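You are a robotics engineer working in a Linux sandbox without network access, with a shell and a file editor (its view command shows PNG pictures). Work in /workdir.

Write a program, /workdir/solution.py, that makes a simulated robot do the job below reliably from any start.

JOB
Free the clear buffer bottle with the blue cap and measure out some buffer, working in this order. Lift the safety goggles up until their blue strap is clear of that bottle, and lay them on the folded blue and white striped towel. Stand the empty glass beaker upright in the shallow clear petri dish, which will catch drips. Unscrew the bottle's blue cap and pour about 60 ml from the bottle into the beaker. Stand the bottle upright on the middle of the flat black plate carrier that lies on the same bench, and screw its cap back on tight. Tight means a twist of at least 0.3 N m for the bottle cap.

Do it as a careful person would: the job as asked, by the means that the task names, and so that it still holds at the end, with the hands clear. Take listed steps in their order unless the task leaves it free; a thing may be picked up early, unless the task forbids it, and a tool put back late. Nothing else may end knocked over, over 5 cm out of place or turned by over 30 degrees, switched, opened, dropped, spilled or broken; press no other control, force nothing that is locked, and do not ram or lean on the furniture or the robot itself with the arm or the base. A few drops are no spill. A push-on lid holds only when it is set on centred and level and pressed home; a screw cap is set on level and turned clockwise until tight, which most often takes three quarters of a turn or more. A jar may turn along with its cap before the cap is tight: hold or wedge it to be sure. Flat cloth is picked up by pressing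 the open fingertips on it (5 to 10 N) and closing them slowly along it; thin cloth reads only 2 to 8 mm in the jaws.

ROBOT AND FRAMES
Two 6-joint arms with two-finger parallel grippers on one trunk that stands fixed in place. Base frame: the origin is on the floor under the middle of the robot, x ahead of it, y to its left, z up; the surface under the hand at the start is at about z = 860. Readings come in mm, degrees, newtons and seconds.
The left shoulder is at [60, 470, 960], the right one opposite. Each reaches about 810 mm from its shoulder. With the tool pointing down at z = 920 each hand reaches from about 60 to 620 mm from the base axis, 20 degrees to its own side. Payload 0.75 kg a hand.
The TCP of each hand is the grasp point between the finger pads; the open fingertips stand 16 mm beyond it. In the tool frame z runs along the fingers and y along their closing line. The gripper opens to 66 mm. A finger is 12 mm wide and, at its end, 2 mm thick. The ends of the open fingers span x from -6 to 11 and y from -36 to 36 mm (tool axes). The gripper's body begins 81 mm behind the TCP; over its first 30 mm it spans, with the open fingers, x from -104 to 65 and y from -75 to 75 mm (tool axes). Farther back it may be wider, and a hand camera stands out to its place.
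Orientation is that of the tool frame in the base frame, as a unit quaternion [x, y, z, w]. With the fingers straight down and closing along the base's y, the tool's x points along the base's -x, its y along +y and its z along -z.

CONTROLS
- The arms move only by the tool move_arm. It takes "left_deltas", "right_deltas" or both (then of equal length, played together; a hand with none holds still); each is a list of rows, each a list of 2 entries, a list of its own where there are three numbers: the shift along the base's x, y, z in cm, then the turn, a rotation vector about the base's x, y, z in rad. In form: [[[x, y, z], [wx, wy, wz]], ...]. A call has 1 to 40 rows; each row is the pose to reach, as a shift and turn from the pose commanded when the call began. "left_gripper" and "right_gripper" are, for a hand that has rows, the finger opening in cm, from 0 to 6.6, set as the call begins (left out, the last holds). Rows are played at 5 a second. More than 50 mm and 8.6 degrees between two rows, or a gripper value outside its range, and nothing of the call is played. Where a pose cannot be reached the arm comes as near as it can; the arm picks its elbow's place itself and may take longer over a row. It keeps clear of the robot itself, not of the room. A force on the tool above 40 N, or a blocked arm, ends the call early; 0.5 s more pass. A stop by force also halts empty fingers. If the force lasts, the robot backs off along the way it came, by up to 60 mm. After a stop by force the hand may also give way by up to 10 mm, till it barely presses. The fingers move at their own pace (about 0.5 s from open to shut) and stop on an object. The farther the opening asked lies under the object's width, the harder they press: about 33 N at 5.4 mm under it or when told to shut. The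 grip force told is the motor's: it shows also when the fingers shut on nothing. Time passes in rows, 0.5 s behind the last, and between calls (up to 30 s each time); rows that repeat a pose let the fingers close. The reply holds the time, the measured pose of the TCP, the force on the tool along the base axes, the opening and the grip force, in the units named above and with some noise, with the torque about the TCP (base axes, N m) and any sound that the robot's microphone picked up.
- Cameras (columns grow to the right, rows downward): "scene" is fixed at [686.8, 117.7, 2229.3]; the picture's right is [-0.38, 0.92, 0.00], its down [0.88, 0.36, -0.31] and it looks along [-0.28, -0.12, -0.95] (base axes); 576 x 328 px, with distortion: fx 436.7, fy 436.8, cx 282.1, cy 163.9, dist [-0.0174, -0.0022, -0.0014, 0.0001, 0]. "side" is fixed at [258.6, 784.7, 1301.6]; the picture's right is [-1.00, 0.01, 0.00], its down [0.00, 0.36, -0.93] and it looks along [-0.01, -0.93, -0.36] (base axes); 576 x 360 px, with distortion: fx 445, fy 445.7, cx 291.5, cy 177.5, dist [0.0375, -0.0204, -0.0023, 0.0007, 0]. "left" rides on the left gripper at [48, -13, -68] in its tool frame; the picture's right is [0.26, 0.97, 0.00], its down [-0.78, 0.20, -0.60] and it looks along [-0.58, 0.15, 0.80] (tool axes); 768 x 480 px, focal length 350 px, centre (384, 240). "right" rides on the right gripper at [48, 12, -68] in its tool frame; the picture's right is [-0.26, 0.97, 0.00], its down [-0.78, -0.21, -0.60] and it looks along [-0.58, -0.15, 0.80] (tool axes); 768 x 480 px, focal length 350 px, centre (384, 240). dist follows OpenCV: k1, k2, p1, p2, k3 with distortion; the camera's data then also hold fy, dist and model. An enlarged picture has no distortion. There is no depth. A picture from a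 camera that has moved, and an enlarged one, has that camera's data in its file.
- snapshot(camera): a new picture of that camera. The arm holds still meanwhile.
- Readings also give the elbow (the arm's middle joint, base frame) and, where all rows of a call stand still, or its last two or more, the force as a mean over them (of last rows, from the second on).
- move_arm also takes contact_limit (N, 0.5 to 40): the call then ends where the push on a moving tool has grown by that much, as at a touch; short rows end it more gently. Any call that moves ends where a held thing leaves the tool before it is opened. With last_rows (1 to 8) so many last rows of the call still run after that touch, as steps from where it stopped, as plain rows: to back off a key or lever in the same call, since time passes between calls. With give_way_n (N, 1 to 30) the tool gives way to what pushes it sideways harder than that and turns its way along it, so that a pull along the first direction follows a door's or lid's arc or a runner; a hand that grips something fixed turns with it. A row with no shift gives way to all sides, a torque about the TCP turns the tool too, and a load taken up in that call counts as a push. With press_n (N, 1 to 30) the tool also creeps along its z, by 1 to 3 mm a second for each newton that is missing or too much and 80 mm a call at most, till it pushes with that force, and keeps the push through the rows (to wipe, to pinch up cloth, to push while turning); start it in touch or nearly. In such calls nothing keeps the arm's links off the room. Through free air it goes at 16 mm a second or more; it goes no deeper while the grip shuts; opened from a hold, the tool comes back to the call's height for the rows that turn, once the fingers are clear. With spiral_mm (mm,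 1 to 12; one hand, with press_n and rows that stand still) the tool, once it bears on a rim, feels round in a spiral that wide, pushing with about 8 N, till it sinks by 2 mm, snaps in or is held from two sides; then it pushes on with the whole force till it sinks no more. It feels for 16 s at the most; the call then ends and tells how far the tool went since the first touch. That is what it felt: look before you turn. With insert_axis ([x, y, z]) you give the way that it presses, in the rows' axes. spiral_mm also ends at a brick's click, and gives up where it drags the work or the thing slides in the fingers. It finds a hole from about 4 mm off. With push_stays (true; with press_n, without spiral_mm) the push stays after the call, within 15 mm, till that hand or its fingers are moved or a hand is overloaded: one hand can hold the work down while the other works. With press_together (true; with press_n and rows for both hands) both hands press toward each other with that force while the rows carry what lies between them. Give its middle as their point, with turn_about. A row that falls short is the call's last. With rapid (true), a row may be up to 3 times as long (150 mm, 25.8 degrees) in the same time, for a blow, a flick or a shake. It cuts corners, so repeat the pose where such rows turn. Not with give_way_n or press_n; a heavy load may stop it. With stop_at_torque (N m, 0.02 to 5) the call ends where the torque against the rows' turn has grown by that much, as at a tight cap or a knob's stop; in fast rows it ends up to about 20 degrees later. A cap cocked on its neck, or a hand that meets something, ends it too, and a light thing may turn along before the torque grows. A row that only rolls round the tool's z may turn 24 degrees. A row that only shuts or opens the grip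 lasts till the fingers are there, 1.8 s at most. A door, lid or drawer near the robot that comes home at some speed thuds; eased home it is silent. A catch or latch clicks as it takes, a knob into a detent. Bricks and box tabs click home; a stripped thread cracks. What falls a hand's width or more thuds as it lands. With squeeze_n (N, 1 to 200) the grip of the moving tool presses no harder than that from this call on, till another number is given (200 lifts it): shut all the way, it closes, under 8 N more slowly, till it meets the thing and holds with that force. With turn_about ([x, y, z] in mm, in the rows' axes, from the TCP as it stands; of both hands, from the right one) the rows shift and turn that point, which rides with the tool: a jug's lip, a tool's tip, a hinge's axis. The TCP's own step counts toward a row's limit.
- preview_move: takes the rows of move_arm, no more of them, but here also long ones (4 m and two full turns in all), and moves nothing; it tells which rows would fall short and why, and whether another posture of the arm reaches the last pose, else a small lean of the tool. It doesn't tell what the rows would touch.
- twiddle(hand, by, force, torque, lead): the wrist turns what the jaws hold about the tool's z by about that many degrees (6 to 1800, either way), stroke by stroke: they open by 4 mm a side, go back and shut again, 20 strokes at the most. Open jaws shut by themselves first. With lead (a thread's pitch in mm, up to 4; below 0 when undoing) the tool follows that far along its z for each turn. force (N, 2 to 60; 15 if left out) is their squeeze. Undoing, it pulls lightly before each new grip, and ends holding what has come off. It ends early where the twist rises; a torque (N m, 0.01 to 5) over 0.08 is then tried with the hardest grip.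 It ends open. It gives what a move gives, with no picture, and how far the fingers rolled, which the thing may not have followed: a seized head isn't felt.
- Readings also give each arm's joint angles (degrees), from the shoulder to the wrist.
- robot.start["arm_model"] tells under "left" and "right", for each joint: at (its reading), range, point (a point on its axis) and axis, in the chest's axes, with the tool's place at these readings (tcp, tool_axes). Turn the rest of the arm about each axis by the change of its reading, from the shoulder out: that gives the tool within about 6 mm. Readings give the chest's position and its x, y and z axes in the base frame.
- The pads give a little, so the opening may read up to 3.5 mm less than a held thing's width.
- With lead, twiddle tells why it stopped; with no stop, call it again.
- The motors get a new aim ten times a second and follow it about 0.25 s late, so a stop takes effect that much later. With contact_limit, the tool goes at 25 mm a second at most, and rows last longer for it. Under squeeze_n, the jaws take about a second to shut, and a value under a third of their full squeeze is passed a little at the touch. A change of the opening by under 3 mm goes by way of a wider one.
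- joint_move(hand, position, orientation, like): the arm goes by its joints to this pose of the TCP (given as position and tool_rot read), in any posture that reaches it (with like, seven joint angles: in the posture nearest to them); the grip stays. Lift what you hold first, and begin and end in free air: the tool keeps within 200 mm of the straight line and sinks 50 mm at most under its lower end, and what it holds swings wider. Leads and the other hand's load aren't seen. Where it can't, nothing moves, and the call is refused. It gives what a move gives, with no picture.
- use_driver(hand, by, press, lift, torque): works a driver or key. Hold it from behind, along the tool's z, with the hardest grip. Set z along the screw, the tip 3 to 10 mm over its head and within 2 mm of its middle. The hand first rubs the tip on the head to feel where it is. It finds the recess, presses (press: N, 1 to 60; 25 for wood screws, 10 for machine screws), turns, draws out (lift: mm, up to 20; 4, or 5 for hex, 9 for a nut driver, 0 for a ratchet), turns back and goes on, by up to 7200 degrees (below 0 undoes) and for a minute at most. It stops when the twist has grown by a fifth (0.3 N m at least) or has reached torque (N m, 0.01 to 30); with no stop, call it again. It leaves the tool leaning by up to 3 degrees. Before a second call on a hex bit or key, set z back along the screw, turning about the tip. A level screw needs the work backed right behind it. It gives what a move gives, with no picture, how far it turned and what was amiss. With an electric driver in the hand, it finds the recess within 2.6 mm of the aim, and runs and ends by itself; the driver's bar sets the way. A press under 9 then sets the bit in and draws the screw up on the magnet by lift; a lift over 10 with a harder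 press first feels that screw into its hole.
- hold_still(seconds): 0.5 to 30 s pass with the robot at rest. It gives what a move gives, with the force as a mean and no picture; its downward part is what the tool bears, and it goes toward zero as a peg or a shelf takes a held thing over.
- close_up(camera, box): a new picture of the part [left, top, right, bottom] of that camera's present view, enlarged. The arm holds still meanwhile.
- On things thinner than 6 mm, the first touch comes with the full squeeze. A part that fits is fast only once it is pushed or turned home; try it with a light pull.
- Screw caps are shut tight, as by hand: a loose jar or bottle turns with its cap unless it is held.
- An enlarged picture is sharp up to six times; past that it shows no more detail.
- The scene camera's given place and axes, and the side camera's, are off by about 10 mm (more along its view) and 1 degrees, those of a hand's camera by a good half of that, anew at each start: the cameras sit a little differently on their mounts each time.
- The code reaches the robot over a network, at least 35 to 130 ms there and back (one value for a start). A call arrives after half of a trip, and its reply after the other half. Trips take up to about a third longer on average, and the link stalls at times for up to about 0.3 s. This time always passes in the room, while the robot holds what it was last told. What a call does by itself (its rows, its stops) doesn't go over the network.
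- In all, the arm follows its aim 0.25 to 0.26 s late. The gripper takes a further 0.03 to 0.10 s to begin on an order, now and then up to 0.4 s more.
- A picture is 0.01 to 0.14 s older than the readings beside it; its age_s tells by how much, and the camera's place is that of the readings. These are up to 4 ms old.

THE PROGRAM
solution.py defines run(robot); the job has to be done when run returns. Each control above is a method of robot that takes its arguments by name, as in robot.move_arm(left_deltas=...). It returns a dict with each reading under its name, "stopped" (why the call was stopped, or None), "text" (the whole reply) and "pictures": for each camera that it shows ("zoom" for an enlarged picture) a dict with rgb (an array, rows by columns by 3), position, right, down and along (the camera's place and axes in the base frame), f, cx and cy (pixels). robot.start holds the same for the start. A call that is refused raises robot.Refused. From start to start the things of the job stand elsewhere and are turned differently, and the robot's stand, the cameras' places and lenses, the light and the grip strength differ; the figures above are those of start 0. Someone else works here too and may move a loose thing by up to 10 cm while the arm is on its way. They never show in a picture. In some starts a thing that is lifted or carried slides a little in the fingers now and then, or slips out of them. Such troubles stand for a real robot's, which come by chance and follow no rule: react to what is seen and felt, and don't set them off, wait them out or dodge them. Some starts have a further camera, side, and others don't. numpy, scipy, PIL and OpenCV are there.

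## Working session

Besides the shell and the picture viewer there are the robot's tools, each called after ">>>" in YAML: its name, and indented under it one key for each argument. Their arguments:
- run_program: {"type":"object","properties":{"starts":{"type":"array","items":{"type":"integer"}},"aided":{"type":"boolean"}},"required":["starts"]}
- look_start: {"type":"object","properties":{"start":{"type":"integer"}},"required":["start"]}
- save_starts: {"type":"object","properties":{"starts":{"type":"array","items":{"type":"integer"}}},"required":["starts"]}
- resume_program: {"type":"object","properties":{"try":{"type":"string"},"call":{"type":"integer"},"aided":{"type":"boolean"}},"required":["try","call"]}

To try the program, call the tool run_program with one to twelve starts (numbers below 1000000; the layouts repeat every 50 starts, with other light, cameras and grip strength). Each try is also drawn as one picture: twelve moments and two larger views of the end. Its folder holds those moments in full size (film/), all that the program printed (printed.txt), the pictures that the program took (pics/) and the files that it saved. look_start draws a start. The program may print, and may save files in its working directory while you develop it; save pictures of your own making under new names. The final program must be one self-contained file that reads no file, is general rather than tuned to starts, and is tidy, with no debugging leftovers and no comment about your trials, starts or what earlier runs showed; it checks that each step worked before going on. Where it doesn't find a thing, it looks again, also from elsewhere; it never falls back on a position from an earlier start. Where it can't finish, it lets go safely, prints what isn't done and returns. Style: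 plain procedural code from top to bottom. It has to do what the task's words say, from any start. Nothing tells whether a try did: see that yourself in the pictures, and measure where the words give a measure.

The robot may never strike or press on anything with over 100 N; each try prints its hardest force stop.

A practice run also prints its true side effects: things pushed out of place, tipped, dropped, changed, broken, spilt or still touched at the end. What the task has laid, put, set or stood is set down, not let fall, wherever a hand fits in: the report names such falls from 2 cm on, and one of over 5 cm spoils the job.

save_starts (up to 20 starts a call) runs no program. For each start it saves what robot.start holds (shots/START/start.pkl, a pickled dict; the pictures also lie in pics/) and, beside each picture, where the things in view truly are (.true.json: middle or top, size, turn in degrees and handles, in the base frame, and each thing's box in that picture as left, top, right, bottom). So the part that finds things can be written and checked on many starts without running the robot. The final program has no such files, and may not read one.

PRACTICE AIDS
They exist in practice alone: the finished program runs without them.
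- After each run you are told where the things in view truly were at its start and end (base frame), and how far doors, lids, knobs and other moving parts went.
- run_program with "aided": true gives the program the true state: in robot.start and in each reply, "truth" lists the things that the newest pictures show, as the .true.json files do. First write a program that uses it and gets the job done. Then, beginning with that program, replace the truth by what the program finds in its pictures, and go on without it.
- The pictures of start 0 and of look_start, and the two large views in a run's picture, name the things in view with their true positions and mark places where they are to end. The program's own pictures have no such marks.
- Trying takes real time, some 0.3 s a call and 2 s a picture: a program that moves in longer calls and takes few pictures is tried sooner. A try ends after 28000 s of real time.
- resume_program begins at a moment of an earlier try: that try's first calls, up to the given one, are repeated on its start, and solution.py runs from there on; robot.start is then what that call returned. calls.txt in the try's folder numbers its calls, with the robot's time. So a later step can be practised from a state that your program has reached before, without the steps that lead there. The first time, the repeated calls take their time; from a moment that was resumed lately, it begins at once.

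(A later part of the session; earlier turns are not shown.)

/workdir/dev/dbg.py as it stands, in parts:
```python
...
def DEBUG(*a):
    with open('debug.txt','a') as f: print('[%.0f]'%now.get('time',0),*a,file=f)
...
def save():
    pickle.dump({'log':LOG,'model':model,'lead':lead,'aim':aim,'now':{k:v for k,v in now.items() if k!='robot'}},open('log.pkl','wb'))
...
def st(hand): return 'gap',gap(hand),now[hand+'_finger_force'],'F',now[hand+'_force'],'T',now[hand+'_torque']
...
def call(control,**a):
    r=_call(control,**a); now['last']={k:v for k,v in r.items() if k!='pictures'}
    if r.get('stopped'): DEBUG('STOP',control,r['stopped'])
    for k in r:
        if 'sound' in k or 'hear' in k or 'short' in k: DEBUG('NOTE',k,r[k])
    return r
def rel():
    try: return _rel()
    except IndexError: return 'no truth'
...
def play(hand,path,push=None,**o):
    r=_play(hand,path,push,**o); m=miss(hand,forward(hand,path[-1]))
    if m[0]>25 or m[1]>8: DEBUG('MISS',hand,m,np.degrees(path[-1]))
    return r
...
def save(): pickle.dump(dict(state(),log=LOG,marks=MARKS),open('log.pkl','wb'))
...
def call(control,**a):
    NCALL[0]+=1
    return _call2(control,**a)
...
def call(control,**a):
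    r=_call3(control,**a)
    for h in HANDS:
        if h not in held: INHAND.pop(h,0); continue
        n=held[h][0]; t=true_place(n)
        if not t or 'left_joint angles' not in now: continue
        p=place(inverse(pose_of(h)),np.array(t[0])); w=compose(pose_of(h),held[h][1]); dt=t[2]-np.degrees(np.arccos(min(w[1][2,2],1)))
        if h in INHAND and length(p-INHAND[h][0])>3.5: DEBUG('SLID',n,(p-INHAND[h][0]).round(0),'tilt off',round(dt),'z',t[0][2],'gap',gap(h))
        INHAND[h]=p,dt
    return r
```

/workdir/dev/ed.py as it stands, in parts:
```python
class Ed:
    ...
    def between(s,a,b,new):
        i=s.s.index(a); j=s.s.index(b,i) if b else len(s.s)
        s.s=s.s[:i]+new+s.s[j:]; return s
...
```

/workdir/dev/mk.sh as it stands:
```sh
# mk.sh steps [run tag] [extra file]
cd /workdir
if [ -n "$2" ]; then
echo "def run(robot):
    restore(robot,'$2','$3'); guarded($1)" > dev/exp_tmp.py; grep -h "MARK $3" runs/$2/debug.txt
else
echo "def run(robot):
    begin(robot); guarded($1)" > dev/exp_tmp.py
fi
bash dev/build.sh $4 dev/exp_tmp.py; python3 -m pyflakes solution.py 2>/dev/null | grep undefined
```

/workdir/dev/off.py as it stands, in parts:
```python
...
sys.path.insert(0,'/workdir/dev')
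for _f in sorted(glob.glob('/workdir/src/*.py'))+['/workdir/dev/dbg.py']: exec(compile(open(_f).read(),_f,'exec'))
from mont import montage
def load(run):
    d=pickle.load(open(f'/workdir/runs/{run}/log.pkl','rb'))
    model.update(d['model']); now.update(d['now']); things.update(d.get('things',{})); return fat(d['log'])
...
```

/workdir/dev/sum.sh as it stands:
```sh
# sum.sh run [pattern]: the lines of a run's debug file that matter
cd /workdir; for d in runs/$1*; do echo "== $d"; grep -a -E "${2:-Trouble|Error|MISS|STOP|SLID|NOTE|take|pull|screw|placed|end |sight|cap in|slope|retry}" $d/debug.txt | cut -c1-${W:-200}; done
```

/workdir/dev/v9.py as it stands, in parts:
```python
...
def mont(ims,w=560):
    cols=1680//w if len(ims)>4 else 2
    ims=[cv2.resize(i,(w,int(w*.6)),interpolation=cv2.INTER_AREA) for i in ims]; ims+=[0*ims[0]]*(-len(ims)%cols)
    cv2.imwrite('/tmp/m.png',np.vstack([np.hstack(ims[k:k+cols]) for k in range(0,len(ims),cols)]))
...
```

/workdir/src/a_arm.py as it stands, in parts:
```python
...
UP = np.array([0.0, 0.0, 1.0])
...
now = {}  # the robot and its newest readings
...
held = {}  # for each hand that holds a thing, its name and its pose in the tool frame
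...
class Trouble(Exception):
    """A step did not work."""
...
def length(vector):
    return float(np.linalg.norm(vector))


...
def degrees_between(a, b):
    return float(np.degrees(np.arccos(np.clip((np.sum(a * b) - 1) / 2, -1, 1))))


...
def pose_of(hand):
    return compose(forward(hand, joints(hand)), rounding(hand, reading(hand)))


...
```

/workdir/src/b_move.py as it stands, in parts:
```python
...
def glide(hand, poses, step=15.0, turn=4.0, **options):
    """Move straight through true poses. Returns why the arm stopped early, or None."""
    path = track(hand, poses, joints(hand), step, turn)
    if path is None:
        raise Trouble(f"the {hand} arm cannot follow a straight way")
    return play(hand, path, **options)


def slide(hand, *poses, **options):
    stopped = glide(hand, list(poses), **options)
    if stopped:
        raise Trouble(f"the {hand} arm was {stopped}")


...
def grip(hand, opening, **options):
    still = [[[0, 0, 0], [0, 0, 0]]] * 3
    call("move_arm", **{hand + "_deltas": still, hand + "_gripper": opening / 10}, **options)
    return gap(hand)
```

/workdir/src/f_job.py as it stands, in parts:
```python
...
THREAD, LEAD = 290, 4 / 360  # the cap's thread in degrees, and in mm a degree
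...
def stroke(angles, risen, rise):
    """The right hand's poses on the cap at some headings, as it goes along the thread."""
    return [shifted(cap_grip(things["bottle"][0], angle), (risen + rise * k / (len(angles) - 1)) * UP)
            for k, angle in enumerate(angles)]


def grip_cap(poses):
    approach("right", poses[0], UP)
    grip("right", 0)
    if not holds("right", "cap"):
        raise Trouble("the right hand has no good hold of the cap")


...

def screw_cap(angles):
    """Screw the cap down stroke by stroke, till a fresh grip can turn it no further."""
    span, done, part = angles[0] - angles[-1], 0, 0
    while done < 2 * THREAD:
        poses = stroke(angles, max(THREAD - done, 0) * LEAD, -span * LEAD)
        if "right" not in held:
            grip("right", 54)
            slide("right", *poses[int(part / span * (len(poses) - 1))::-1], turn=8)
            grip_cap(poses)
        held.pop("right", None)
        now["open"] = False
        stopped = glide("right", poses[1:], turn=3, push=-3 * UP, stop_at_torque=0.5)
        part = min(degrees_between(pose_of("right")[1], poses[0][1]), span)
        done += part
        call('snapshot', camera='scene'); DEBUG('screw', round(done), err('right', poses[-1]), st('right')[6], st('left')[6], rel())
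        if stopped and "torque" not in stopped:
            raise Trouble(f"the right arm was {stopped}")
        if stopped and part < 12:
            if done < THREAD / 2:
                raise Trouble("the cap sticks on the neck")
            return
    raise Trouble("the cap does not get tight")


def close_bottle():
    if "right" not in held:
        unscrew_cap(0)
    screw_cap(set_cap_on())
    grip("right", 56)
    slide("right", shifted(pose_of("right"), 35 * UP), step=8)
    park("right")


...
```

View /tmp/m.png

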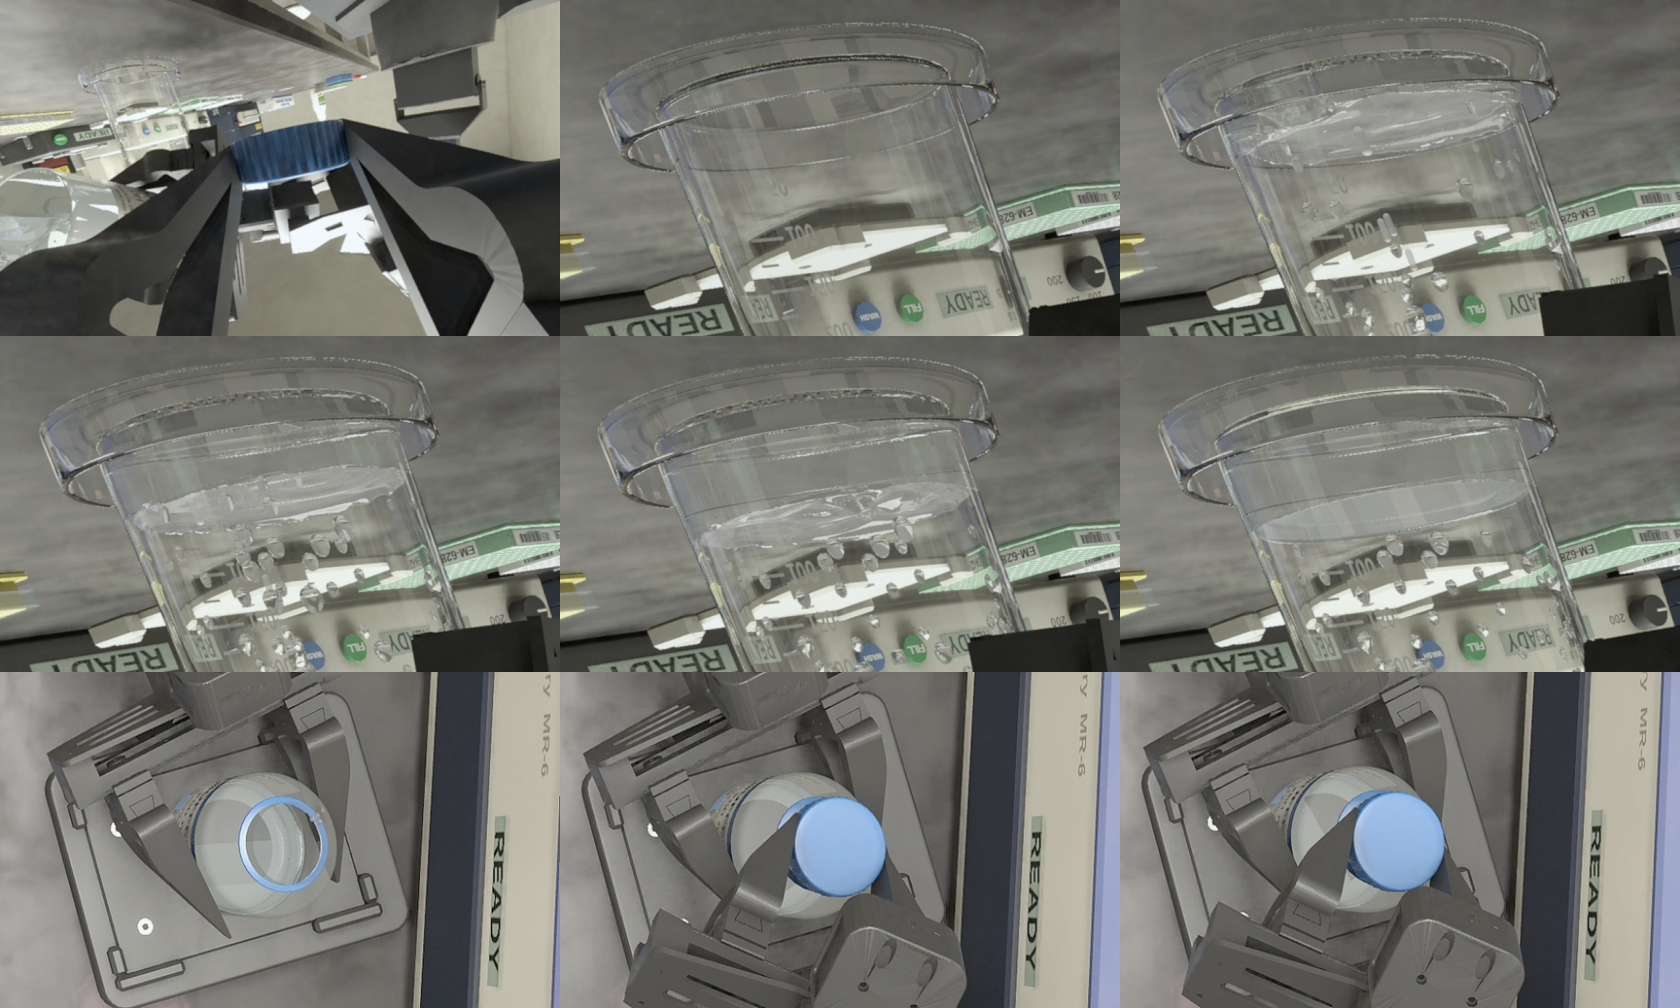

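```bash
cd /workdir && python3 - <<'E'
from dev.ed import Ed
e=Ed('src/f_job.py')
e.between('def screw_cap','def close_bottle','''def screw_cap(angles):
    """Screw the cap down stroke by stroke, till it resists one stroke and, gripped afresh, a short one too."""
    span, done, part, resisted = angles[0] - angles[-1], 0, 0, False
    while done < 2 * THREAD:
        poses = stroke(angles, max(THREAD - done, 0) * LEAD, -span * LEAD)
        if held.pop("right", None) is None:
            grip("right", 54)
            slide("right", *poses[int(part / span * (len(poses) - 1))::-1], turn=8)
            grip_cap(poses)
        now["open"] = False
        stopped = glide("right", poses[1:4 if resisted else None], turn=3, push=-3 * UP, stop_at_torque=0.45)
        if stopped and "torque" not in stopped:
            raise Trouble(f"the right arm was {stopped}")
        resists = stopped or now["right_torque"][2] > 0.45
        if resisted and resists:
            DEBUG('screw tight', round(done), st('right')[6], rel())
            if done < 0.6 * THREAD:
                raise Trouble("the cap sticks on the neck")
            return
        part = min(degrees_between(pose_of("right")[1], poses[0][1]), span)
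        done, resisted = done + part, resists
        call('snapshot', camera='scene'); DEBUG('screw', round(done), st('right')[6], rel())
    raise Trouble("the cap does not get tight")


''').save()
Ed('dev/dbg.py').rep("if m[0]>25 or m[1]>8: DEBUG","if not r and (m[0]>25 or m[1]>8): DEBUG").rep("length(p-INHAND[h][0])>3.5","length(p-INHAND[h][0])>(8 if n=='cap' else 3.5)").save()
E
bash dev/mk.sh prepare,move_goggles,move_beaker,make_room,open_bottle,start_pour,test_pour,stand_bottle,close_bottle,leave_bottle,return_carrier
```

```text
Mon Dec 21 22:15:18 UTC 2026
```

>>> run_program:
  starts: [53,54,59,62,72,78,85,101]
  aided: true

```text
start 53: the program ran to its end; ended at 758 s after 423 calls; force stops 0; side effects: none; picture: runs/040_start53/film.png
truly, at the start (base frame, mm): safety goggles middle [415.0, 100.0, 897.0], turned -90.0 degrees; blotting towel top [331.0, -142.0, 876.0], turned -63.0 degrees; lab beaker middle [336.0, 398.0, 907.0], turned 91.0 degrees; petri dish top [465.0, 401.0, 864.0], turned 111.0 degrees; buffer bottle middle [425.0, 100.0, 934.0], turned -90.0 degrees; bench carrier top [575.0, -98.0, 884.0], turned -157.0 degrees; bottle cap middle [425.0, 100.0, 1003.0], turned -90.0 degrees; petri dish middle [465.0, 401.0, 867.0], turned 111.0 degrees; teaching block middle [600.0, -560.0, 877.0], turned -82.0 degrees; blotting towel middle [331.0, -142.0, 868.0], turned -63.0 degrees; plate lid middle [620.0, 220.0, 872.0], turned -6.0 degrees
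truly, at the end (base frame, mm): safety goggles middle [328.0, -133.0, 914.0], turned -83.0 degrees; blotting towel top [331.0, -142.0, 876.0], turned -63.0 degrees; lab beaker middle [465.0, 398.0, 911.0], turned 98.0 degrees; petri dish top [465.0, 401.0, 864.0], turned 111.0 degrees; buffer bottle middle [567.0, -81.0, 958.0], turned -110.0 degrees; bench carrier top [562.0, -86.0, 884.0], turned -154.0 degrees
truly, parts that move: barcode scan key slides from 0 (shut) to 3 (open) mm: -0 at the start, -0 to -0 on the way, -0 at the end; bench plate reader open key slides from 0 (shut) to 3 (open) mm: -0 at the start, -0 to -0 on the way, -0 at the end; bench plate reader read key slides from 0 (shut) to 3 (open) mm: -0 at the start, -0 to -0 on the way, -0 at the end; incubator door turns from 0 (shut) to 115 (open) degrees: 0 at the start, 0 to 0 on the way, 0 at the end; bench plate reader tray slides from 0 (shut) to 190 (open) mm: 0 at the start, 0 to 0 on the way, 0 at the end; dispenser wash key slides from 0 (shut) to 3 (open) mm: -0 at the start, -0 to -0 on the way, -0 at the end; dispenser fill key slides from 0 (shut) to 3 (open) mm: -0 at the start, -0 to -0 on the way, -0 at the end

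start 54: the program ran to its end; ended at 725 s after 414 calls; force stops 0; side effects: none; picture: runs/040_start54/film.png
truly, at the start (base frame, mm): safety goggles middle [465.0, 50.0, 897.0], turned -90.0 degrees; blotting towel top [422.0, -187.0, 876.0], turned -13.0 degrees; lab beaker middle [401.0, 260.0, 907.0], turned -168.0 degrees; petri dish top [533.0, 255.0, 864.0], turned 10.0 degrees; buffer bottle middle [475.0, 50.0, 934.0], turned -90.0 degrees; bench carrier top [628.0, -216.0, 884.0], turned -109.0 degrees; bottle cap middle [475.0, 50.0, 1003.0], turned -90.0 degrees; blotting towel middle [422.0, -187.0, 868.0], turned -13.0 degrees; petri dish middle [533.0, 255.0, 867.0], turned 10.0 degrees
truly, at the end (base frame, mm): safety goggles middle [389.0, -163.0, 913.0], turned -80.0 degrees; blotting towel top [388.0, -168.0, 876.0], turned 6.0 degrees; lab beaker middle [530.0, 257.0, 916.0], turned -143.0 degrees; petri dish top [530.0, 256.0, 864.0], turned 15.0 degrees; buffer bottle middle [634.0, -204.0, 958.0], turned -111.0 degrees; bench carrier top [631.0, -204.0, 884.0], turned -119.0 degrees
truly, parts that move: bench plate reader open key slides from 0 (shut) to 3 (open) mm: -0 at the start, -0 to -0 on the way, -0 at the end; bench plate reader read key slides from 0 (shut) to 3 (open) mm: -0 at the start, -0 to -0 on the way, -0 at the end; bench plate reader tray slides from 0 (shut) to 190 (open) mm: 0 at the start, 0 to 0 on the way, 0 at the end; barcode scan key slides from 0 (shut) to 3 (open) mm: -0 at the start, -0 to -0 on the way, -0 at the end; dispenser wash key slides from 0 (shut) to 3 (open) mm: -0 at the start, -0 to -0 on the way, -0 at the end; dispenser fill key slides from 0 (shut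) to 3 (open) mm: -0 at the start, -0 to -0 on the way, -0 at the end; incubator door turns from 0 (shut) to 115 (open) degrees: 0 at the start, 0 to 0 on the way, 0 at the end

start 59: the program ran to its end; ended at 650 s after 352 calls; force stops 0; side effects: none; picture: runs/040_start59/film.png
truly, at the start (base frame, mm): safety goggles middle [415.0, 0.0, 897.0], turned -90.0 degrees; blotting towel top [375.0, -200.0, 876.0], turned -90.0 degrees; lab beaker middle [324.0, 280.0, 907.0], turned -136.0 degrees; petri dish top [477.0, 162.0, 864.0], turned 45.0 degrees; buffer bottle middle [425.0, 0.0, 934.0], turned -90.0 degrees; bench carrier top [553.0, -239.0, 884.0], turned -3.0 degrees; bottle cap middle [425.0, 0.0, 1003.0], turned -90.0 degrees; blotting towel middle [375.0, -200.0, 868.0], turned -90.0 degrees; petri dish middle [477.0, 162.0, 867.0], turned 45.0 degrees; plate lid middle [620.0, 120.0, 872.0], turned -6.0 degrees; plate carrier middle [553.0, -234.0, 875.0], turned -3.0 degrees; microplate middle [620.0, 120.0, 867.0], turned -6.0 degrees; plate nest middle [620.0, 310.0, 872.0], turned -90.0 degrees
truly, at the end (base frame, mm): safety goggles middle [381.0, -187.0, 914.0], turned -106.0 degrees; blotting towel top [375.0, -200.0, 876.0], turned -90.0 degrees; lab beaker middle [483.0, 158.0, 911.0], turned -137.0 degrees; petri dish top [478.0, 160.0, 864.0], turned 45.0 degrees; buffer bottle middle [552.0, -230.0, 958.0], turned -78.0 degrees; bench carrier top [554.0, -230.0, 884.0], turned -2.0 degrees
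truly, parts that move: barcode scan key slides from 0 (shut) to 3 (open) mm: -0 at the start, -0 to -0 on the way, -0 at the end; dispenser wash key slides from 0 (shut) to 3 (open) mm: -0 at the start, -0 to -0 on the way, -0 at the end; bench plate reader open key slides from 0 (shut) to 3 (open) mm: -0 at the start, -0 to -0 on the way, -0 at the end; dispenser fill key slides from 0 (shut) to 3 (open) mm: -0 at the start, -0 to -0 on the way, -0 at the end; bench plate reader read key slides from 0 (shut) to 3 (open) mm: -0 at the start, -0 to -0 on the way, -0 at the end; bench plate reader tray slides from 0 (shut) to 190 (open) mm: 0 at the start, 0 to 0 on the way, 0 at the end; incubator door turns from 0 (shut) to 115 (open) degrees: 0 at the start, 0 to 0 on the way, 0 at the end; incubator heat key slides from 0 (shut) to 3 (open) mm: -0 at the start, -0 to -0 on the way, -0 at the end

start 62: the program ran to its end; ended at 177 s after 106 calls; force stops 0; side effects: none; picture: runs/040_start62/film.png
truly, at the start (base frame, mm): safety goggles middle [365.0, -50.0, 897.0], turned -90.0 degrees; blotting towel top [318.0, -363.0, 876.0], turned 162.0 degrees; lab beaker middle [397.0, 233.0, 907.0], turned 11.0 degrees; petri dish top [447.0, 107.0, 864.0], turned -12.0 degrees; buffer bottle middle [375.0, -50.0, 934.0], turned -90.0 degrees; bench carrier top [527.0, -115.0, 884.0], turned 8.0 degrees; bottle cap middle [375.0, -50.0, 1003.0], turned -90.0 degrees; petri dish middle [447.0, 107.0, 867.0], turned -12.0 degrees; plate carrier middle [526.0, -110.0, 875.0], turned 8.0 degrees; blotting towel middle [318.0, -363.0, 868.0], turned 162.0 degrees; plate lid middle [570.0, 70.0, 872.0], turned -6.0 degrees; microplate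 middle [570.0, 70.0, 867.0], turned -6.0 degrees; plate nest middle [570.0, 260.0, 872.0], turned -90.0 degrees
truly, at the end (base frame, mm): safety goggles middle [365.0, -50.0, 897.0], turned -90.0 degrees; blotting towel top [318.0, -363.0, 876.0], turned 162.0 degrees; lab beaker middle [397.0, 233.0, 907.0], turned 11.0 degrees; petri dish top [447.0, 107.0, 864.0], turned -12.0 degrees; buffer bottle middle [375.0, -50.0, 934.0], turned -90.0 degrees; bench carrier top [527.0, -115.0, 884.0], turned 8.0 degrees; bottle cap middle [375.0, -50.0, 1003.0], turned -90.0 degrees; plate carrier middle [526.0, -110.0, 875.0], turned 8.0 degrees; petri dish middle [447.0, 107.0, 867.0], turned -12.0 degrees; plate lid middle [570.0, 70.0, 872.0], turned -6.0 degrees; microplate middle [570.0, 70.0, 867.0], turned -6.0 degrees; blotting towel middle [318.0, -363.0, 868.0], turned 162.0 degrees; bench plate reader open key middle [671.0, -378.0, 1042.0], slid to -0.0 (shut 0.0, open 3.0); bench plate reader read key middle [671.0, -384.0, 945.0], slid to -0.0 (shut 0.0, open 3.0); bench plate reader tray middle [775.0, -227.0, 924.0], slid to 0.0 (shut 0.0, open 190.0); plate nest middle [570.0, 260.0, 872.0], turned -90.0 degrees
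truly, parts that move: dispenser wash key slides from 0 (shut) to 3 (open) mm: -0 at the start, -0 to -0 on the way, -0 at the end; dispenser fill key slides from 0 (shut) to 3 (open) mm: -0 at the start, -0 to -0 on the way, -0 at the end; barcode scan key slides from 0 (shut) to 3 (open) mm: -0 at the start, -0 to -0 on the way, -0 at the end; bench plate reader open key slides from 0 (shut) to 3 (open) mm: -0 at the start, -0 to -0 on the way, -0 at the end; bench plate reader tray slides from 0 (shut) to 190 (open) mm: 0 at the start, 0 to 0 on the way, 0 at the end; dispenser volume dial turns from 0 (shut) to 180 (open) degrees: 0 at the start, 0 to 0 on the way, 0 at the end; bench plate reader read key slides from 0 (shut) to 3 (open) mm: -0 at the start, -0 to -0 on the way, -0 at the end; incubator door turns from 0 (shut) to 115 (open) degrees: 0 at the start, 0 to 0 on the way, 0 at the end

start 72: the program ran to its end; ended at 673 s after 336 calls; force stops 0; side effects: none; picture: runs/040_start72/film.png
truly, at the start (base frame, mm): safety goggles middle [415.0, -100.0, 897.0], turned -90.0 degrees; blotting towel top [366.0, -398.0, 876.0], turned 55.0 degrees; lab beaker middle [343.0, 169.0, 907.0], turned 93.0 degrees; petri dish top [485.0, 106.0, 864.0], turned -3.0 degrees; buffer bottle middle [425.0, -100.0, 934.0], turned -90.0 degrees; bench carrier top [595.0, -315.0, 884.0], turned 151.0 degrees; bottle cap middle [425.0, -100.0, 1003.0], turned -90.0 degrees; blotting towel middle [366.0, -398.0, 868.0], turned 55.0 degrees; plate carrier middle [593.0, -319.0, 875.0], turned 151.0 degrees; microplate middle [640.0, 500.0, 867.0], turned -86.0 degrees
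truly, at the end (base frame, mm): safety goggles middle [362.0, -399.0, 914.0], turned -70.0 degrees; blotting towel top [365.0, -399.0, 876.0], turned 55.0 degrees; lab beaker middle [486.0, 106.0, 911.0], turned 85.0 degrees; petri dish top [485.0, 106.0, 864.0], turned -3.0 degrees; buffer bottle middle [592.0, -298.0, 958.0], turned -85.0 degrees; bench carrier top [589.0, -299.0, 884.0], turned 151.0 degrees; blotting towel middle [365.0, -399.0, 868.0], turned 55.0 degrees
truly, parts that move: dispenser wash key slides from 0 (shut) to 3 (open) mm: -0 at the start, -0 to -0 on the way, -0 at the end; dispenser fill key slides from 0 (shut) to 3 (open) mm: -0 at the start, -0 to -0 on the way, -0 at the end; barcode scan key slides from 0 (shut) to 3 (open) mm: -0 at the start, -0 to -0 on the way, -0 at the end; bench plate reader open key slides from 0 (shut) to 3 (open) mm: -0 at the start, -0 to -0 on the way, -0 at the end; bench plate reader read key slides from 0 (shut) to 3 (open) mm: -0 at the start, -0 to -0 on the way, -0 at the end; bench plate reader tray slides from 0 (shut) to 190 (open) mm: 0 at the start, 0 to 0 on the way, 0 at the end; incubator door turns from 0 (shut) to 115 (open) degrees: 0 at the start, 0 to 0 on the way, 0 at the end

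start 78: the program ran to its end; ended at 203 s after 124 calls; force stops 0; side effects: none; picture: runs/040_start78/film.png
truly, at the start (base frame, mm): safety goggles middle [465.0, -50.0, 897.0], turned -90.0 degrees; blotting towel top [402.0, -336.0, 876.0], turned -63.0 degrees; lab beaker middle [384.0, 196.0, 907.0], turned 21.0 degrees; petri dish top [522.0, 148.0, 864.0], turned -44.0 degrees; buffer bottle middle [475.0, -50.0, 934.0], turned -90.0 degrees; bench carrier top [640.0, -276.0, 884.0], turned 109.0 degrees; bottle cap middle [475.0, -50.0, 1003.0], turned -90.0 degrees; blotting towel middle [402.0, -336.0, 868.0], turned -63.0 degrees; petri dish middle [522.0, 148.0, 867.0], turned -44.0 degrees
truly, at the end (base frame, mm): safety goggles middle [402.0, -326.0, 914.0], turned -82.0 degrees; blotting towel top [402.0, -336.0, 876.0], turned -63.0 degrees; lab beaker middle [384.0, 196.0, 907.0], turned 21.0 degrees; petri dish top [522.0, 148.0, 864.0], turned -44.0 degrees; buffer bottle middle [478.0, -50.0, 934.0], turned -93.0 degrees; bench carrier top [640.0, -276.0, 884.0], turned 109.0 degrees; bottle cap middle [478.0, -50.0, 1003.0], turned -93.0 degrees; blotting towel middle [402.0, -336.0, 868.0], turned -63.0 degrees; plate carrier middle [635.0, -278.0, 875.0], turned 109.0 degrees; bench plate reader open key middle [771.0, -378.0, 1042.0], slid to -0.0 (shut 0.0, open 3.0); plate lid middle [670.0, 70.0, 872.0], turned -6.0 degrees; microplate middle [670.0, 70.0, 867.0], turned -6.0 degrees
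truly, parts that move: bench plate reader open key slides from 0 (shut) to 3 (open) mm: -0 at the start, -0 to -0 on the way, -0 at the end; bench plate reader read key slides from 0 (shut) to 3 (open) mm: -0 at the start, -0 to -0 on the way, -0 at the end; bench plate reader tray slides from 0 (shut) to 190 (open) mm: 0 at the start, 0 to 0 on the way, 0 at the end; incubator door turns from 0 (shut) to 115 (open) degrees: 0 at the start, 0 to 0 on the way, 0 at the end

start 85: the program ran to its end; ended at 648 s after 347 calls; force stops 0; side effects: none; picture: runs/040_start85/film.png
truly, at the start (base frame, mm): safety goggles middle [465.0, -50.0, 897.0], turned -90.0 degrees; blotting towel top [404.0, -312.0, 876.0], turned -140.0 degrees; lab beaker middle [388.0, 94.0, 907.0], turned -5.0 degrees; petri dish top [511.0, 107.0, 864.0], turned 31.0 degrees; buffer bottle middle [475.0, -50.0, 934.0], turned -90.0 degrees; bench carrier top [653.0, -260.0, 884.0], turned -129.0 degrees; bottle cap middle [475.0, -50.0, 1003.0], turned -90.0 degrees; blotting towel middle [404.0, -312.0, 868.0], turned -140.0 degrees; petri dish middle [511.0, 107.0, 867.0], turned 31.0 degrees
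truly, at the end (base frame, mm): safety goggles middle [411.0, -299.0, 914.0], turned -85.0 degrees; blotting towel top [404.0, -312.0, 876.0], turned -140.0 degrees; lab beaker middle [512.0, 105.0, 911.0], turned -6.0 degrees; petri dish top [511.0, 107.0, 864.0], turned 31.0 degrees; buffer bottle middle [643.0, -242.0, 958.0], turned -115.0 degrees; bench carrier top [645.0, -246.0, 884.0], turned -128.0 degrees
truly, parts that move: bench plate reader open key slides from 0 (shut) to 3 (open) mm: -0 at the start, -0 to -0 on the way, -0 at the end; bench plate reader read key slides from 0 (shut) to 3 (open) mm: -0 at the start, -0 to -0 on the way, -0 at the end; bench plate reader tray slides from 0 (shut) to 190 (open) mm: 0 at the start, 0 to 0 on the way, 0 at the end; incubator door turns from 0 (shut) to 115 (open) degrees: 0 at the start, 0 to 0 on the way, 0 at the end; barcode scan key slides from 0 (shut) to 3 (open) mm: -0 at the start, -0 to -0 on the way, -0 at the end; dispenser wash key slides from 0 (shut) to 3 (open) mm: -0 at the start, -0 to -0 on the way, -0 at the end; dispenser fill key slides from 0 (shut) to 3 (open) mm: -0 at the start, -0 to -0 on the way, -0 at the end

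start 101: the program ran to its end; ended at 913 s after 488 calls; force stops 0; side effects: none; picture: runs/040_start101/film.png
truly, at the start (base frame, mm): safety goggles middle [365.0, 100.0, 897.0], turned -90.0 degrees; blotting towel top [309.0, -239.0, 876.0], turned -144.0 degrees; lab beaker middle [286.0, 252.0, 907.0], turned 100.0 degrees; petri dish top [423.0, 307.0, 864.0], turned -27.0 degrees; buffer bottle middle [375.0, 100.0, 934.0], turned -90.0 degrees; bench carrier top [586.0, -4.0, 884.0], turned -87.0 degrees; bottle cap middle [375.0, 100.0, 1003.0], turned -90.0 degrees; petri dish middle [423.0, 307.0, 867.0], turned -27.0 degrees; blotting towel middle [309.0, -239.0, 868.0], turned -144.0 degrees; teaching block middle [550.0, -560.0, 877.0], turned -82.0 degrees; plate lid middle [570.0, 220.0, 872.0], turned -6.0 degrees; microplate middle [570.0, 220.0, 867.0], turned -6.0 degrees; incubator door middle [728.0, -477.0, 1034.0], turned to 0.0 degrees (shut 0.0, open 115.0)
truly, at the end (base frame, mm): safety goggles middle [312.0, -233.0, 913.0], turned -52.0 degrees; blotting towel top [309.0, -239.0, 876.0], turned -145.0 degrees; lab beaker middle [423.0, 305.0, 911.0], turned 121.0 degrees; petri dish top [423.0, 307.0, 864.0], turned -27.0 degrees; buffer bottle middle [585.0, -12.0, 958.0], turned -100.0 degrees; bench carrier top [581.0, -13.0, 884.0], turned -87.0 degrees
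truly, parts that move: incubator door turns from 0 (shut) to 115 (open) degrees: 0 at the start, 0 to 0 on the way, 0 at the end; barcode scan key slides from 0 (shut) to 3 (open) mm: -0 at the start, -0 to -0 on the way, -0 at the end; bench plate reader open key slides from 0 (shut) to 3 (open) mm: -0 at the start, -0 to -0 on the way, -0 at the end; bench plate reader read key slides from 0 (shut) to 3 (open) mm: -0 at the start, -0 to -0 on the way, -0 at the end; bench plate reader tray slides from 0 (shut) to 190 (open) mm: 0 at the start, 0 to 0 on the way, 0 at the end; dispenser wash key slides from 0 (shut) to 3 (open) mm: -0 at the start, -0 to -0 on the way, -0 at the end; dispenser fill key slides from 0 (shut) to 3 (open) mm: -0 at the start, -0 to -0 on the way, -0 at the end; incubator heat key slides from 0 (shut) to 3 (open) mm: -0 at the start, -0 to -0 on the way, -0 at the end
```

```bash
cd /workdir; W=150 bash dev/sum.sh 040 "Error|MISS|SLID|NOTE|retry|lost|placed|slope|tight|take gog|pull|STOP.*force"
```

```text
== runs/040_start101
[112] take goggles 4.4 [-1.3  0.  -3.2 -0.2 -0.2  0.4] true-model [6.9 2.3 2.1] tilt true 16 model 14.3
[180] placed 3.6098785114731045 [('lab beaker', [422.0, 305.0, 911.0], 121.0, 0, [864.0, 959.0])]
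[370] retry make_room the carrier does not follow the fingers
[578] pull [-0.08 -0.18 10.6 ] [-17.3, -17.7, -5.1]
[588] SLID cap [-7.  5.  3.] tilt off 0 z 1145.0 gap 40.4
[592] slope 0.38
[615] SLID cap [ -1. -10.   2.] tilt off 0 z 1068.0 gap 40.4
[725] SLID cap [  0. -10.   2.] tilt off 0 z 1077.0 gap 40.4
[842] screw tight 264 [0.06, -0.36, -0.36] cap-b [-2.  0. 69.] 352 tilt 2 2 b [545.0, -47.0, 959.0] -101
== runs/040_start53
[112] take goggles 4.3 [ 1.4 -3.  -3.4 -0.1  0.  -0.5] true-model [-0.5  1.6  4.1] tilt true 17 model 14.3
[175] placed 3.649177122422312 [('lab beaker', [465.0, 398.0, 911.0], 98.0, 0, [864.0, 959.0])]
[211] SLID bottle [ 5. -0. -1.] tilt off 1 z 954.0 gap 58.6
[338] pull [ 1.61 -0.39 12.18] [-5.0, -4.1, -8.3]
[352] slope 0.38
[512] retry close_bottle the right arm cannot follow a straight way
[526] retry the carrier is not to be seen
[548] pull [ 0.29  0.16 -0.14] [-26.9, -7.9, -5.6]
[560] pull [ 0.1  -0.37  7.64] [-20.7, -7.7, -6.3]
[572] pull [ 0.16 -0.77  5.67] [-13.1, -4.7, -6.9]
[584] pull [-0.18  0.28  9.6 ] [-20.6, -9.6, -6.3]
[693] screw tight 275 [-0.07, -0.33, -0.35] cap-b [-2. -1. 69.] 104 tilt 2 2 b [549.0, -79.0, 959.0] -111
== runs/040_start54
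[109] take goggles 4.2 [-2.8  1.5 -3.   0.   0.2  0.5] true-model [0.3 0.4 1.5] tilt true 17 model 14.3
[176] retry move_beaker the beaker is not to be seen
[182] retry the dish is not to be seen
[220] placed 7.873414131794172 [('lab beaker', [530.0, 257.0, 916.0], -143.0, 9, [861.0, 971.0])]
[396] pull [-0.49  0.35 10.38] [-20.2, -17.9, -4.8]
[409] slope 0.17
[642] screw tight 270 [-0.17, -0.36, -0.7] cap-b [-1.  0. 69.] 9 tilt 1 1 b [546.0, -64.0, 959.0] -100
[677] retry return_carrier the right arm finds no free way
[684] retry the dish is not to be seen
== runs/040_start59
[111] take goggles 4.3 [-1.8  1.  -1.2 -0.2 -0.   0.1] true-model [ 4.3 -0.5  2.7] tilt true 17 model 14.3
[122] SLID goggles [2. 3. 3.] tilt off -9 z 1171.0 gap 4.1
[130] SLID goggles [-4. -2. -4.] tilt off 11 z 922.0 gap 4.3
[178] placed 2.880175336597077 [('lab beaker', [483.0, 158.0, 911.0], -137.0, 0, [864.0, 959.0])]
[324] pull [ 0.84 -0.51  5.  ] [-18.9, -13.0, -5.9]
[337] pull [-0.31  0.26 10.32] [-20.8, -14.7, -6.9]
[350] slope 0.38
[357] SLID bottle [ 1. -1. -3.] tilt off 2 z 1084.0 gap 58.3
[448] SLID bottle [ 2. -1. -5.] tilt off 6 z 1092.0 gap 57.5
[454] SLID bottle [ 2. -1. -4.] tilt off 8 z 978.0 gap 56.3
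[580] screw tight 281 [0.31, -0.26, -0.32] cap-b [-1.  0. 70.] 7 tilt 1 1 b [554.0, -72.0, 958.0] -77
== runs/040_start62
[104] retry move_goggles the goggles is not to be seen
[128] retry move_goggles the goggles is not to be seen
[151] retry move_goggles the goggles is not to be seen
[176] retry move_goggles the goggles is not to be seen
AssertionError
== runs/040_start72
[115] take goggles 3.7 [-1.  -1.2 -2.4  0.1  0.  -0.1] true-model [-15.5   1.9  -2.6] tilt true 15 model 14.3
[130] SLID goggles [-9. -3. -8.] tilt off 27 z 943.0 gap 3.9
[132] SLID goggles [-8. -0. -2.] tilt off 21 z 934.0 gap 4.1
[135] SLID goggles [-4. -0. -1.] tilt off 15 z 924.0 gap 4.6
[186] placed 5.990605661412203 [('lab beaker', [486.0, 106.0, 911.0], 85.0, 0, [864.0, 959.0])]
[223] SLID bottle [22.  0.  2.] tilt off -1 z 934.0 gap 58.4
[349] pull [-1.64  1.42 11.24] [0.0, 0.5, -8.4]
[361] slope 0.17
[363] MISS left (30.335950042440473, 3.3818488118116896) [-59.84  34.34  88.57   0.58 -23.92  -0.12]
[373] SLID bottle [-1.  1. -4.] tilt off 1 z 1086.0 gap 58.3
[478] SLID bottle [-1. -2.  3.] tilt off 1 z 1085.0 gap 58.4
[602] screw tight 264 [-0.11, -0.32, -0.55] cap-b [-2. -1. 69.] 9 tilt 2 2 b [500.0, -112.0, 959.0] -85
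== runs/040_start78
[112] take goggles 4.4 [ 0.2 -1.8 -0.3 -0.1  0.  -0.3] true-model [-2.2  3.2  3.4] tilt true 16 model 14.3
[141] retry move_goggles the goggles are not on the towel
[157] retry move_goggles the goggles is not to be seen
[180] retry move_goggles the goggles is not to be seen
[202] retry move_goggles the goggles is not to be seen
AssertionError
== runs/040_start85
[112] take goggles 3.9 [-1.2  0.7 -1.5  0.1 -0.1  0.2] true-model [ 7.3  3.  -1.2] tilt true 15 model 14.3
[179] placed 1.8872027754370135 [('lab beaker', [512.0, 105.0, 911.0], -6.0, 0, [864.0, 959.0])]
[344] pull [ 0.21 -0.19 10.58] [-17.2, -13.8, -4.9]
[357] slope 0.38
[454] SLID bottle [ 5.  2. -3.] tilt off 1 z 1022.0 gap 58.3
[573] screw tight 273 [-0.14, 0.24, 1.11] cap-b [-1.  0. 70.] 13 tilt 1 1 b [513.0, -127.0, 958.0] -117
```

```bash
cd /workdir && for s in 62 78; do grep -a "locate gog\|locate tow" runs/040_start$s/debug.txt | cut -c1-150 | head -12; done; python3 - <<'E'
from dev.v9 import *
ims=[]
for r,idx in(('040_start62',(0,1)),('040_start78',(1,2,3,4))):
    L=[x for t,x in load(r) if t=='look']; print([x[0] for x in L])
    ims+=[bgr(L[i][1][-1]) for i in idx]
mont(ims)
E
```

```text
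[60] locate goggles 0.76 [365.72 -49.91 860.  ] 1.0 ['scene', 'scene', 'scene'] true ([365.0, -50.0, 897.0], -90.0, 1)
[60] locate towel 0.99 [ 322.64 -361.83  860.  ] -17.927919387817383 ['scene', 'scene', 'scene'] true ([318.0, -363.0, 868.0], 162.0, 0)
[104] locate goggles 0.45 [366.84 -47.56 860.  ] 359.0 ['scene'] true ([365.0, -50.0, 897.0], -90.0, 1)
[104] locate goggles 0.36 [387.06 -56.23 860.  ] 143.0 ['scene'] true ([365.0, -50.0, 897.0], -90.0, 1)
[118] locate goggles 0.86 [365.9  -48.89 860.  ] 359.0 ['scene'] true ([365.0, -50.0, 897.0], -90.0, 1)
[128] locate goggles 0.5 [366.53 -47.16 860.  ] 359.0 ['scene'] true ([365.0, -50.0, 897.0], -90.0, 1)
[128] locate goggles 0.44 [365.66 -47.12 860.  ] 357.0 ['scene'] true ([365.0, -50.0, 897.0], -90.0, 1)
[142] locate goggles 0.86 [365.86 -48.79 860.  ] -1.0 ['scene'] true ([365.0, -50.0, 897.0], -90.0, 1)
[151] locate goggles 0.5 [366.65 -47.14 860.  ] 359.0 ['scene'] true ([365.0, -50.0, 897.0], -90.0, 1)
[151] locate goggles 0.45 [366.28 -47.25 860.  ] 359.0 ['scene'] true ([365.0, -50.0, 897.0], -90.0, 1)
[166] locate goggles 0.86 [365.87 -48.77 860.  ] -1.0 ['scene'] true ([365.0, -50.0, 897.0], -90.0, 1)
[176] locate goggles 0.46 [366.87 -47.48 860.  ] 359.0 ['scene'] true ([365.0, -50.0, 897.0], -90.0, 1)
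[59] locate goggles 0.85 [468.96 -51.86 860.  ] 1.0 ['scene', 'scene', 'scene'] true ([465.0, -50.0, 897.0], -90.0, 1)
[59] locate towel 1.04 [ 405.6 -333.2  860. ] -63.43495178222656 ['scene', 'scene', 'scene'] true None
[103] locate goggles 0.91 [469.08 -50.76 860.  ] 0.0 ['scene'] true ([465.0, -50.0, 897.0], -90.0, 1)
[141] locate goggles 0.7 [ 406.53 -325.97  876.  ] 3.0 ['scene'] true ([402.0, -326.0, 914.0], -82.0, 0)
[141] locate towel 0.6 [ 438.5  -345.93  860.  ] -62.52556610107422 ['scene'] true None
[141] locate towel 0.61 [ 441.75 -344.43  860.  ] -56.3099365234375 ['scene'] true None
[148] locate goggles 0.76 [ 406.38 -327.28  876.  ] 7.0 ['scene'] true ([402.0, -326.0, 914.0], -82.0, 0)
[157] locate goggles 0.32 [ 409.43 -323.31  876.  ] 99.0 ['scene'] true ([402.0, -326.0, 914.0], -82.0, 0)
[157] locate goggles 0.44 [ 383.18 -315.63  876.  ] 298.0 ['scene'] true ([402.0, -326.0, 914.0], -82.0, 0)
[171] locate goggles 0.77 [ 406.54 -327.38  876.  ] 7.0 ['scene'] true ([402.0, -326.0, 914.0], -82.0, 0)
[180] locate goggles 0.32 [ 413.42 -325.28  876.  ] 122.0 ['scene'] true ([402.0, -326.0, 914.0], -82.0, 0)
[180] locate goggles 0.44 [ 383.06 -314.25  876.  ] 297.0 ['scene'] true ([402.0, -326.0, 914.0], -82.0, 0)
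['goggles', 'goggles', 'goggles', 'dish', 'carrier', 'beaker', 'bottle', 'goggles', 'goggles', 'goggles', 'dish', 'carrier', 'beaker', 'bottle', 'goggles', 'goggles', 'goggles', 'dish', 'carrier', 'beaker', 'bottle', 'goggles', 'goggles']
['goggles', 'goggles', 'towel', 'towel', 'bottle', 'dish', 'carrier', 'beaker', 'goggles', 'goggles', 'goggles', 'bottle', 'dish', 'carrier', 'beaker', 'goggles', 'goggles', 'goggles', 'bottle', 'dish', 'carrier', 'beaker', 'goggles', 'goggles', 'goggles']
```

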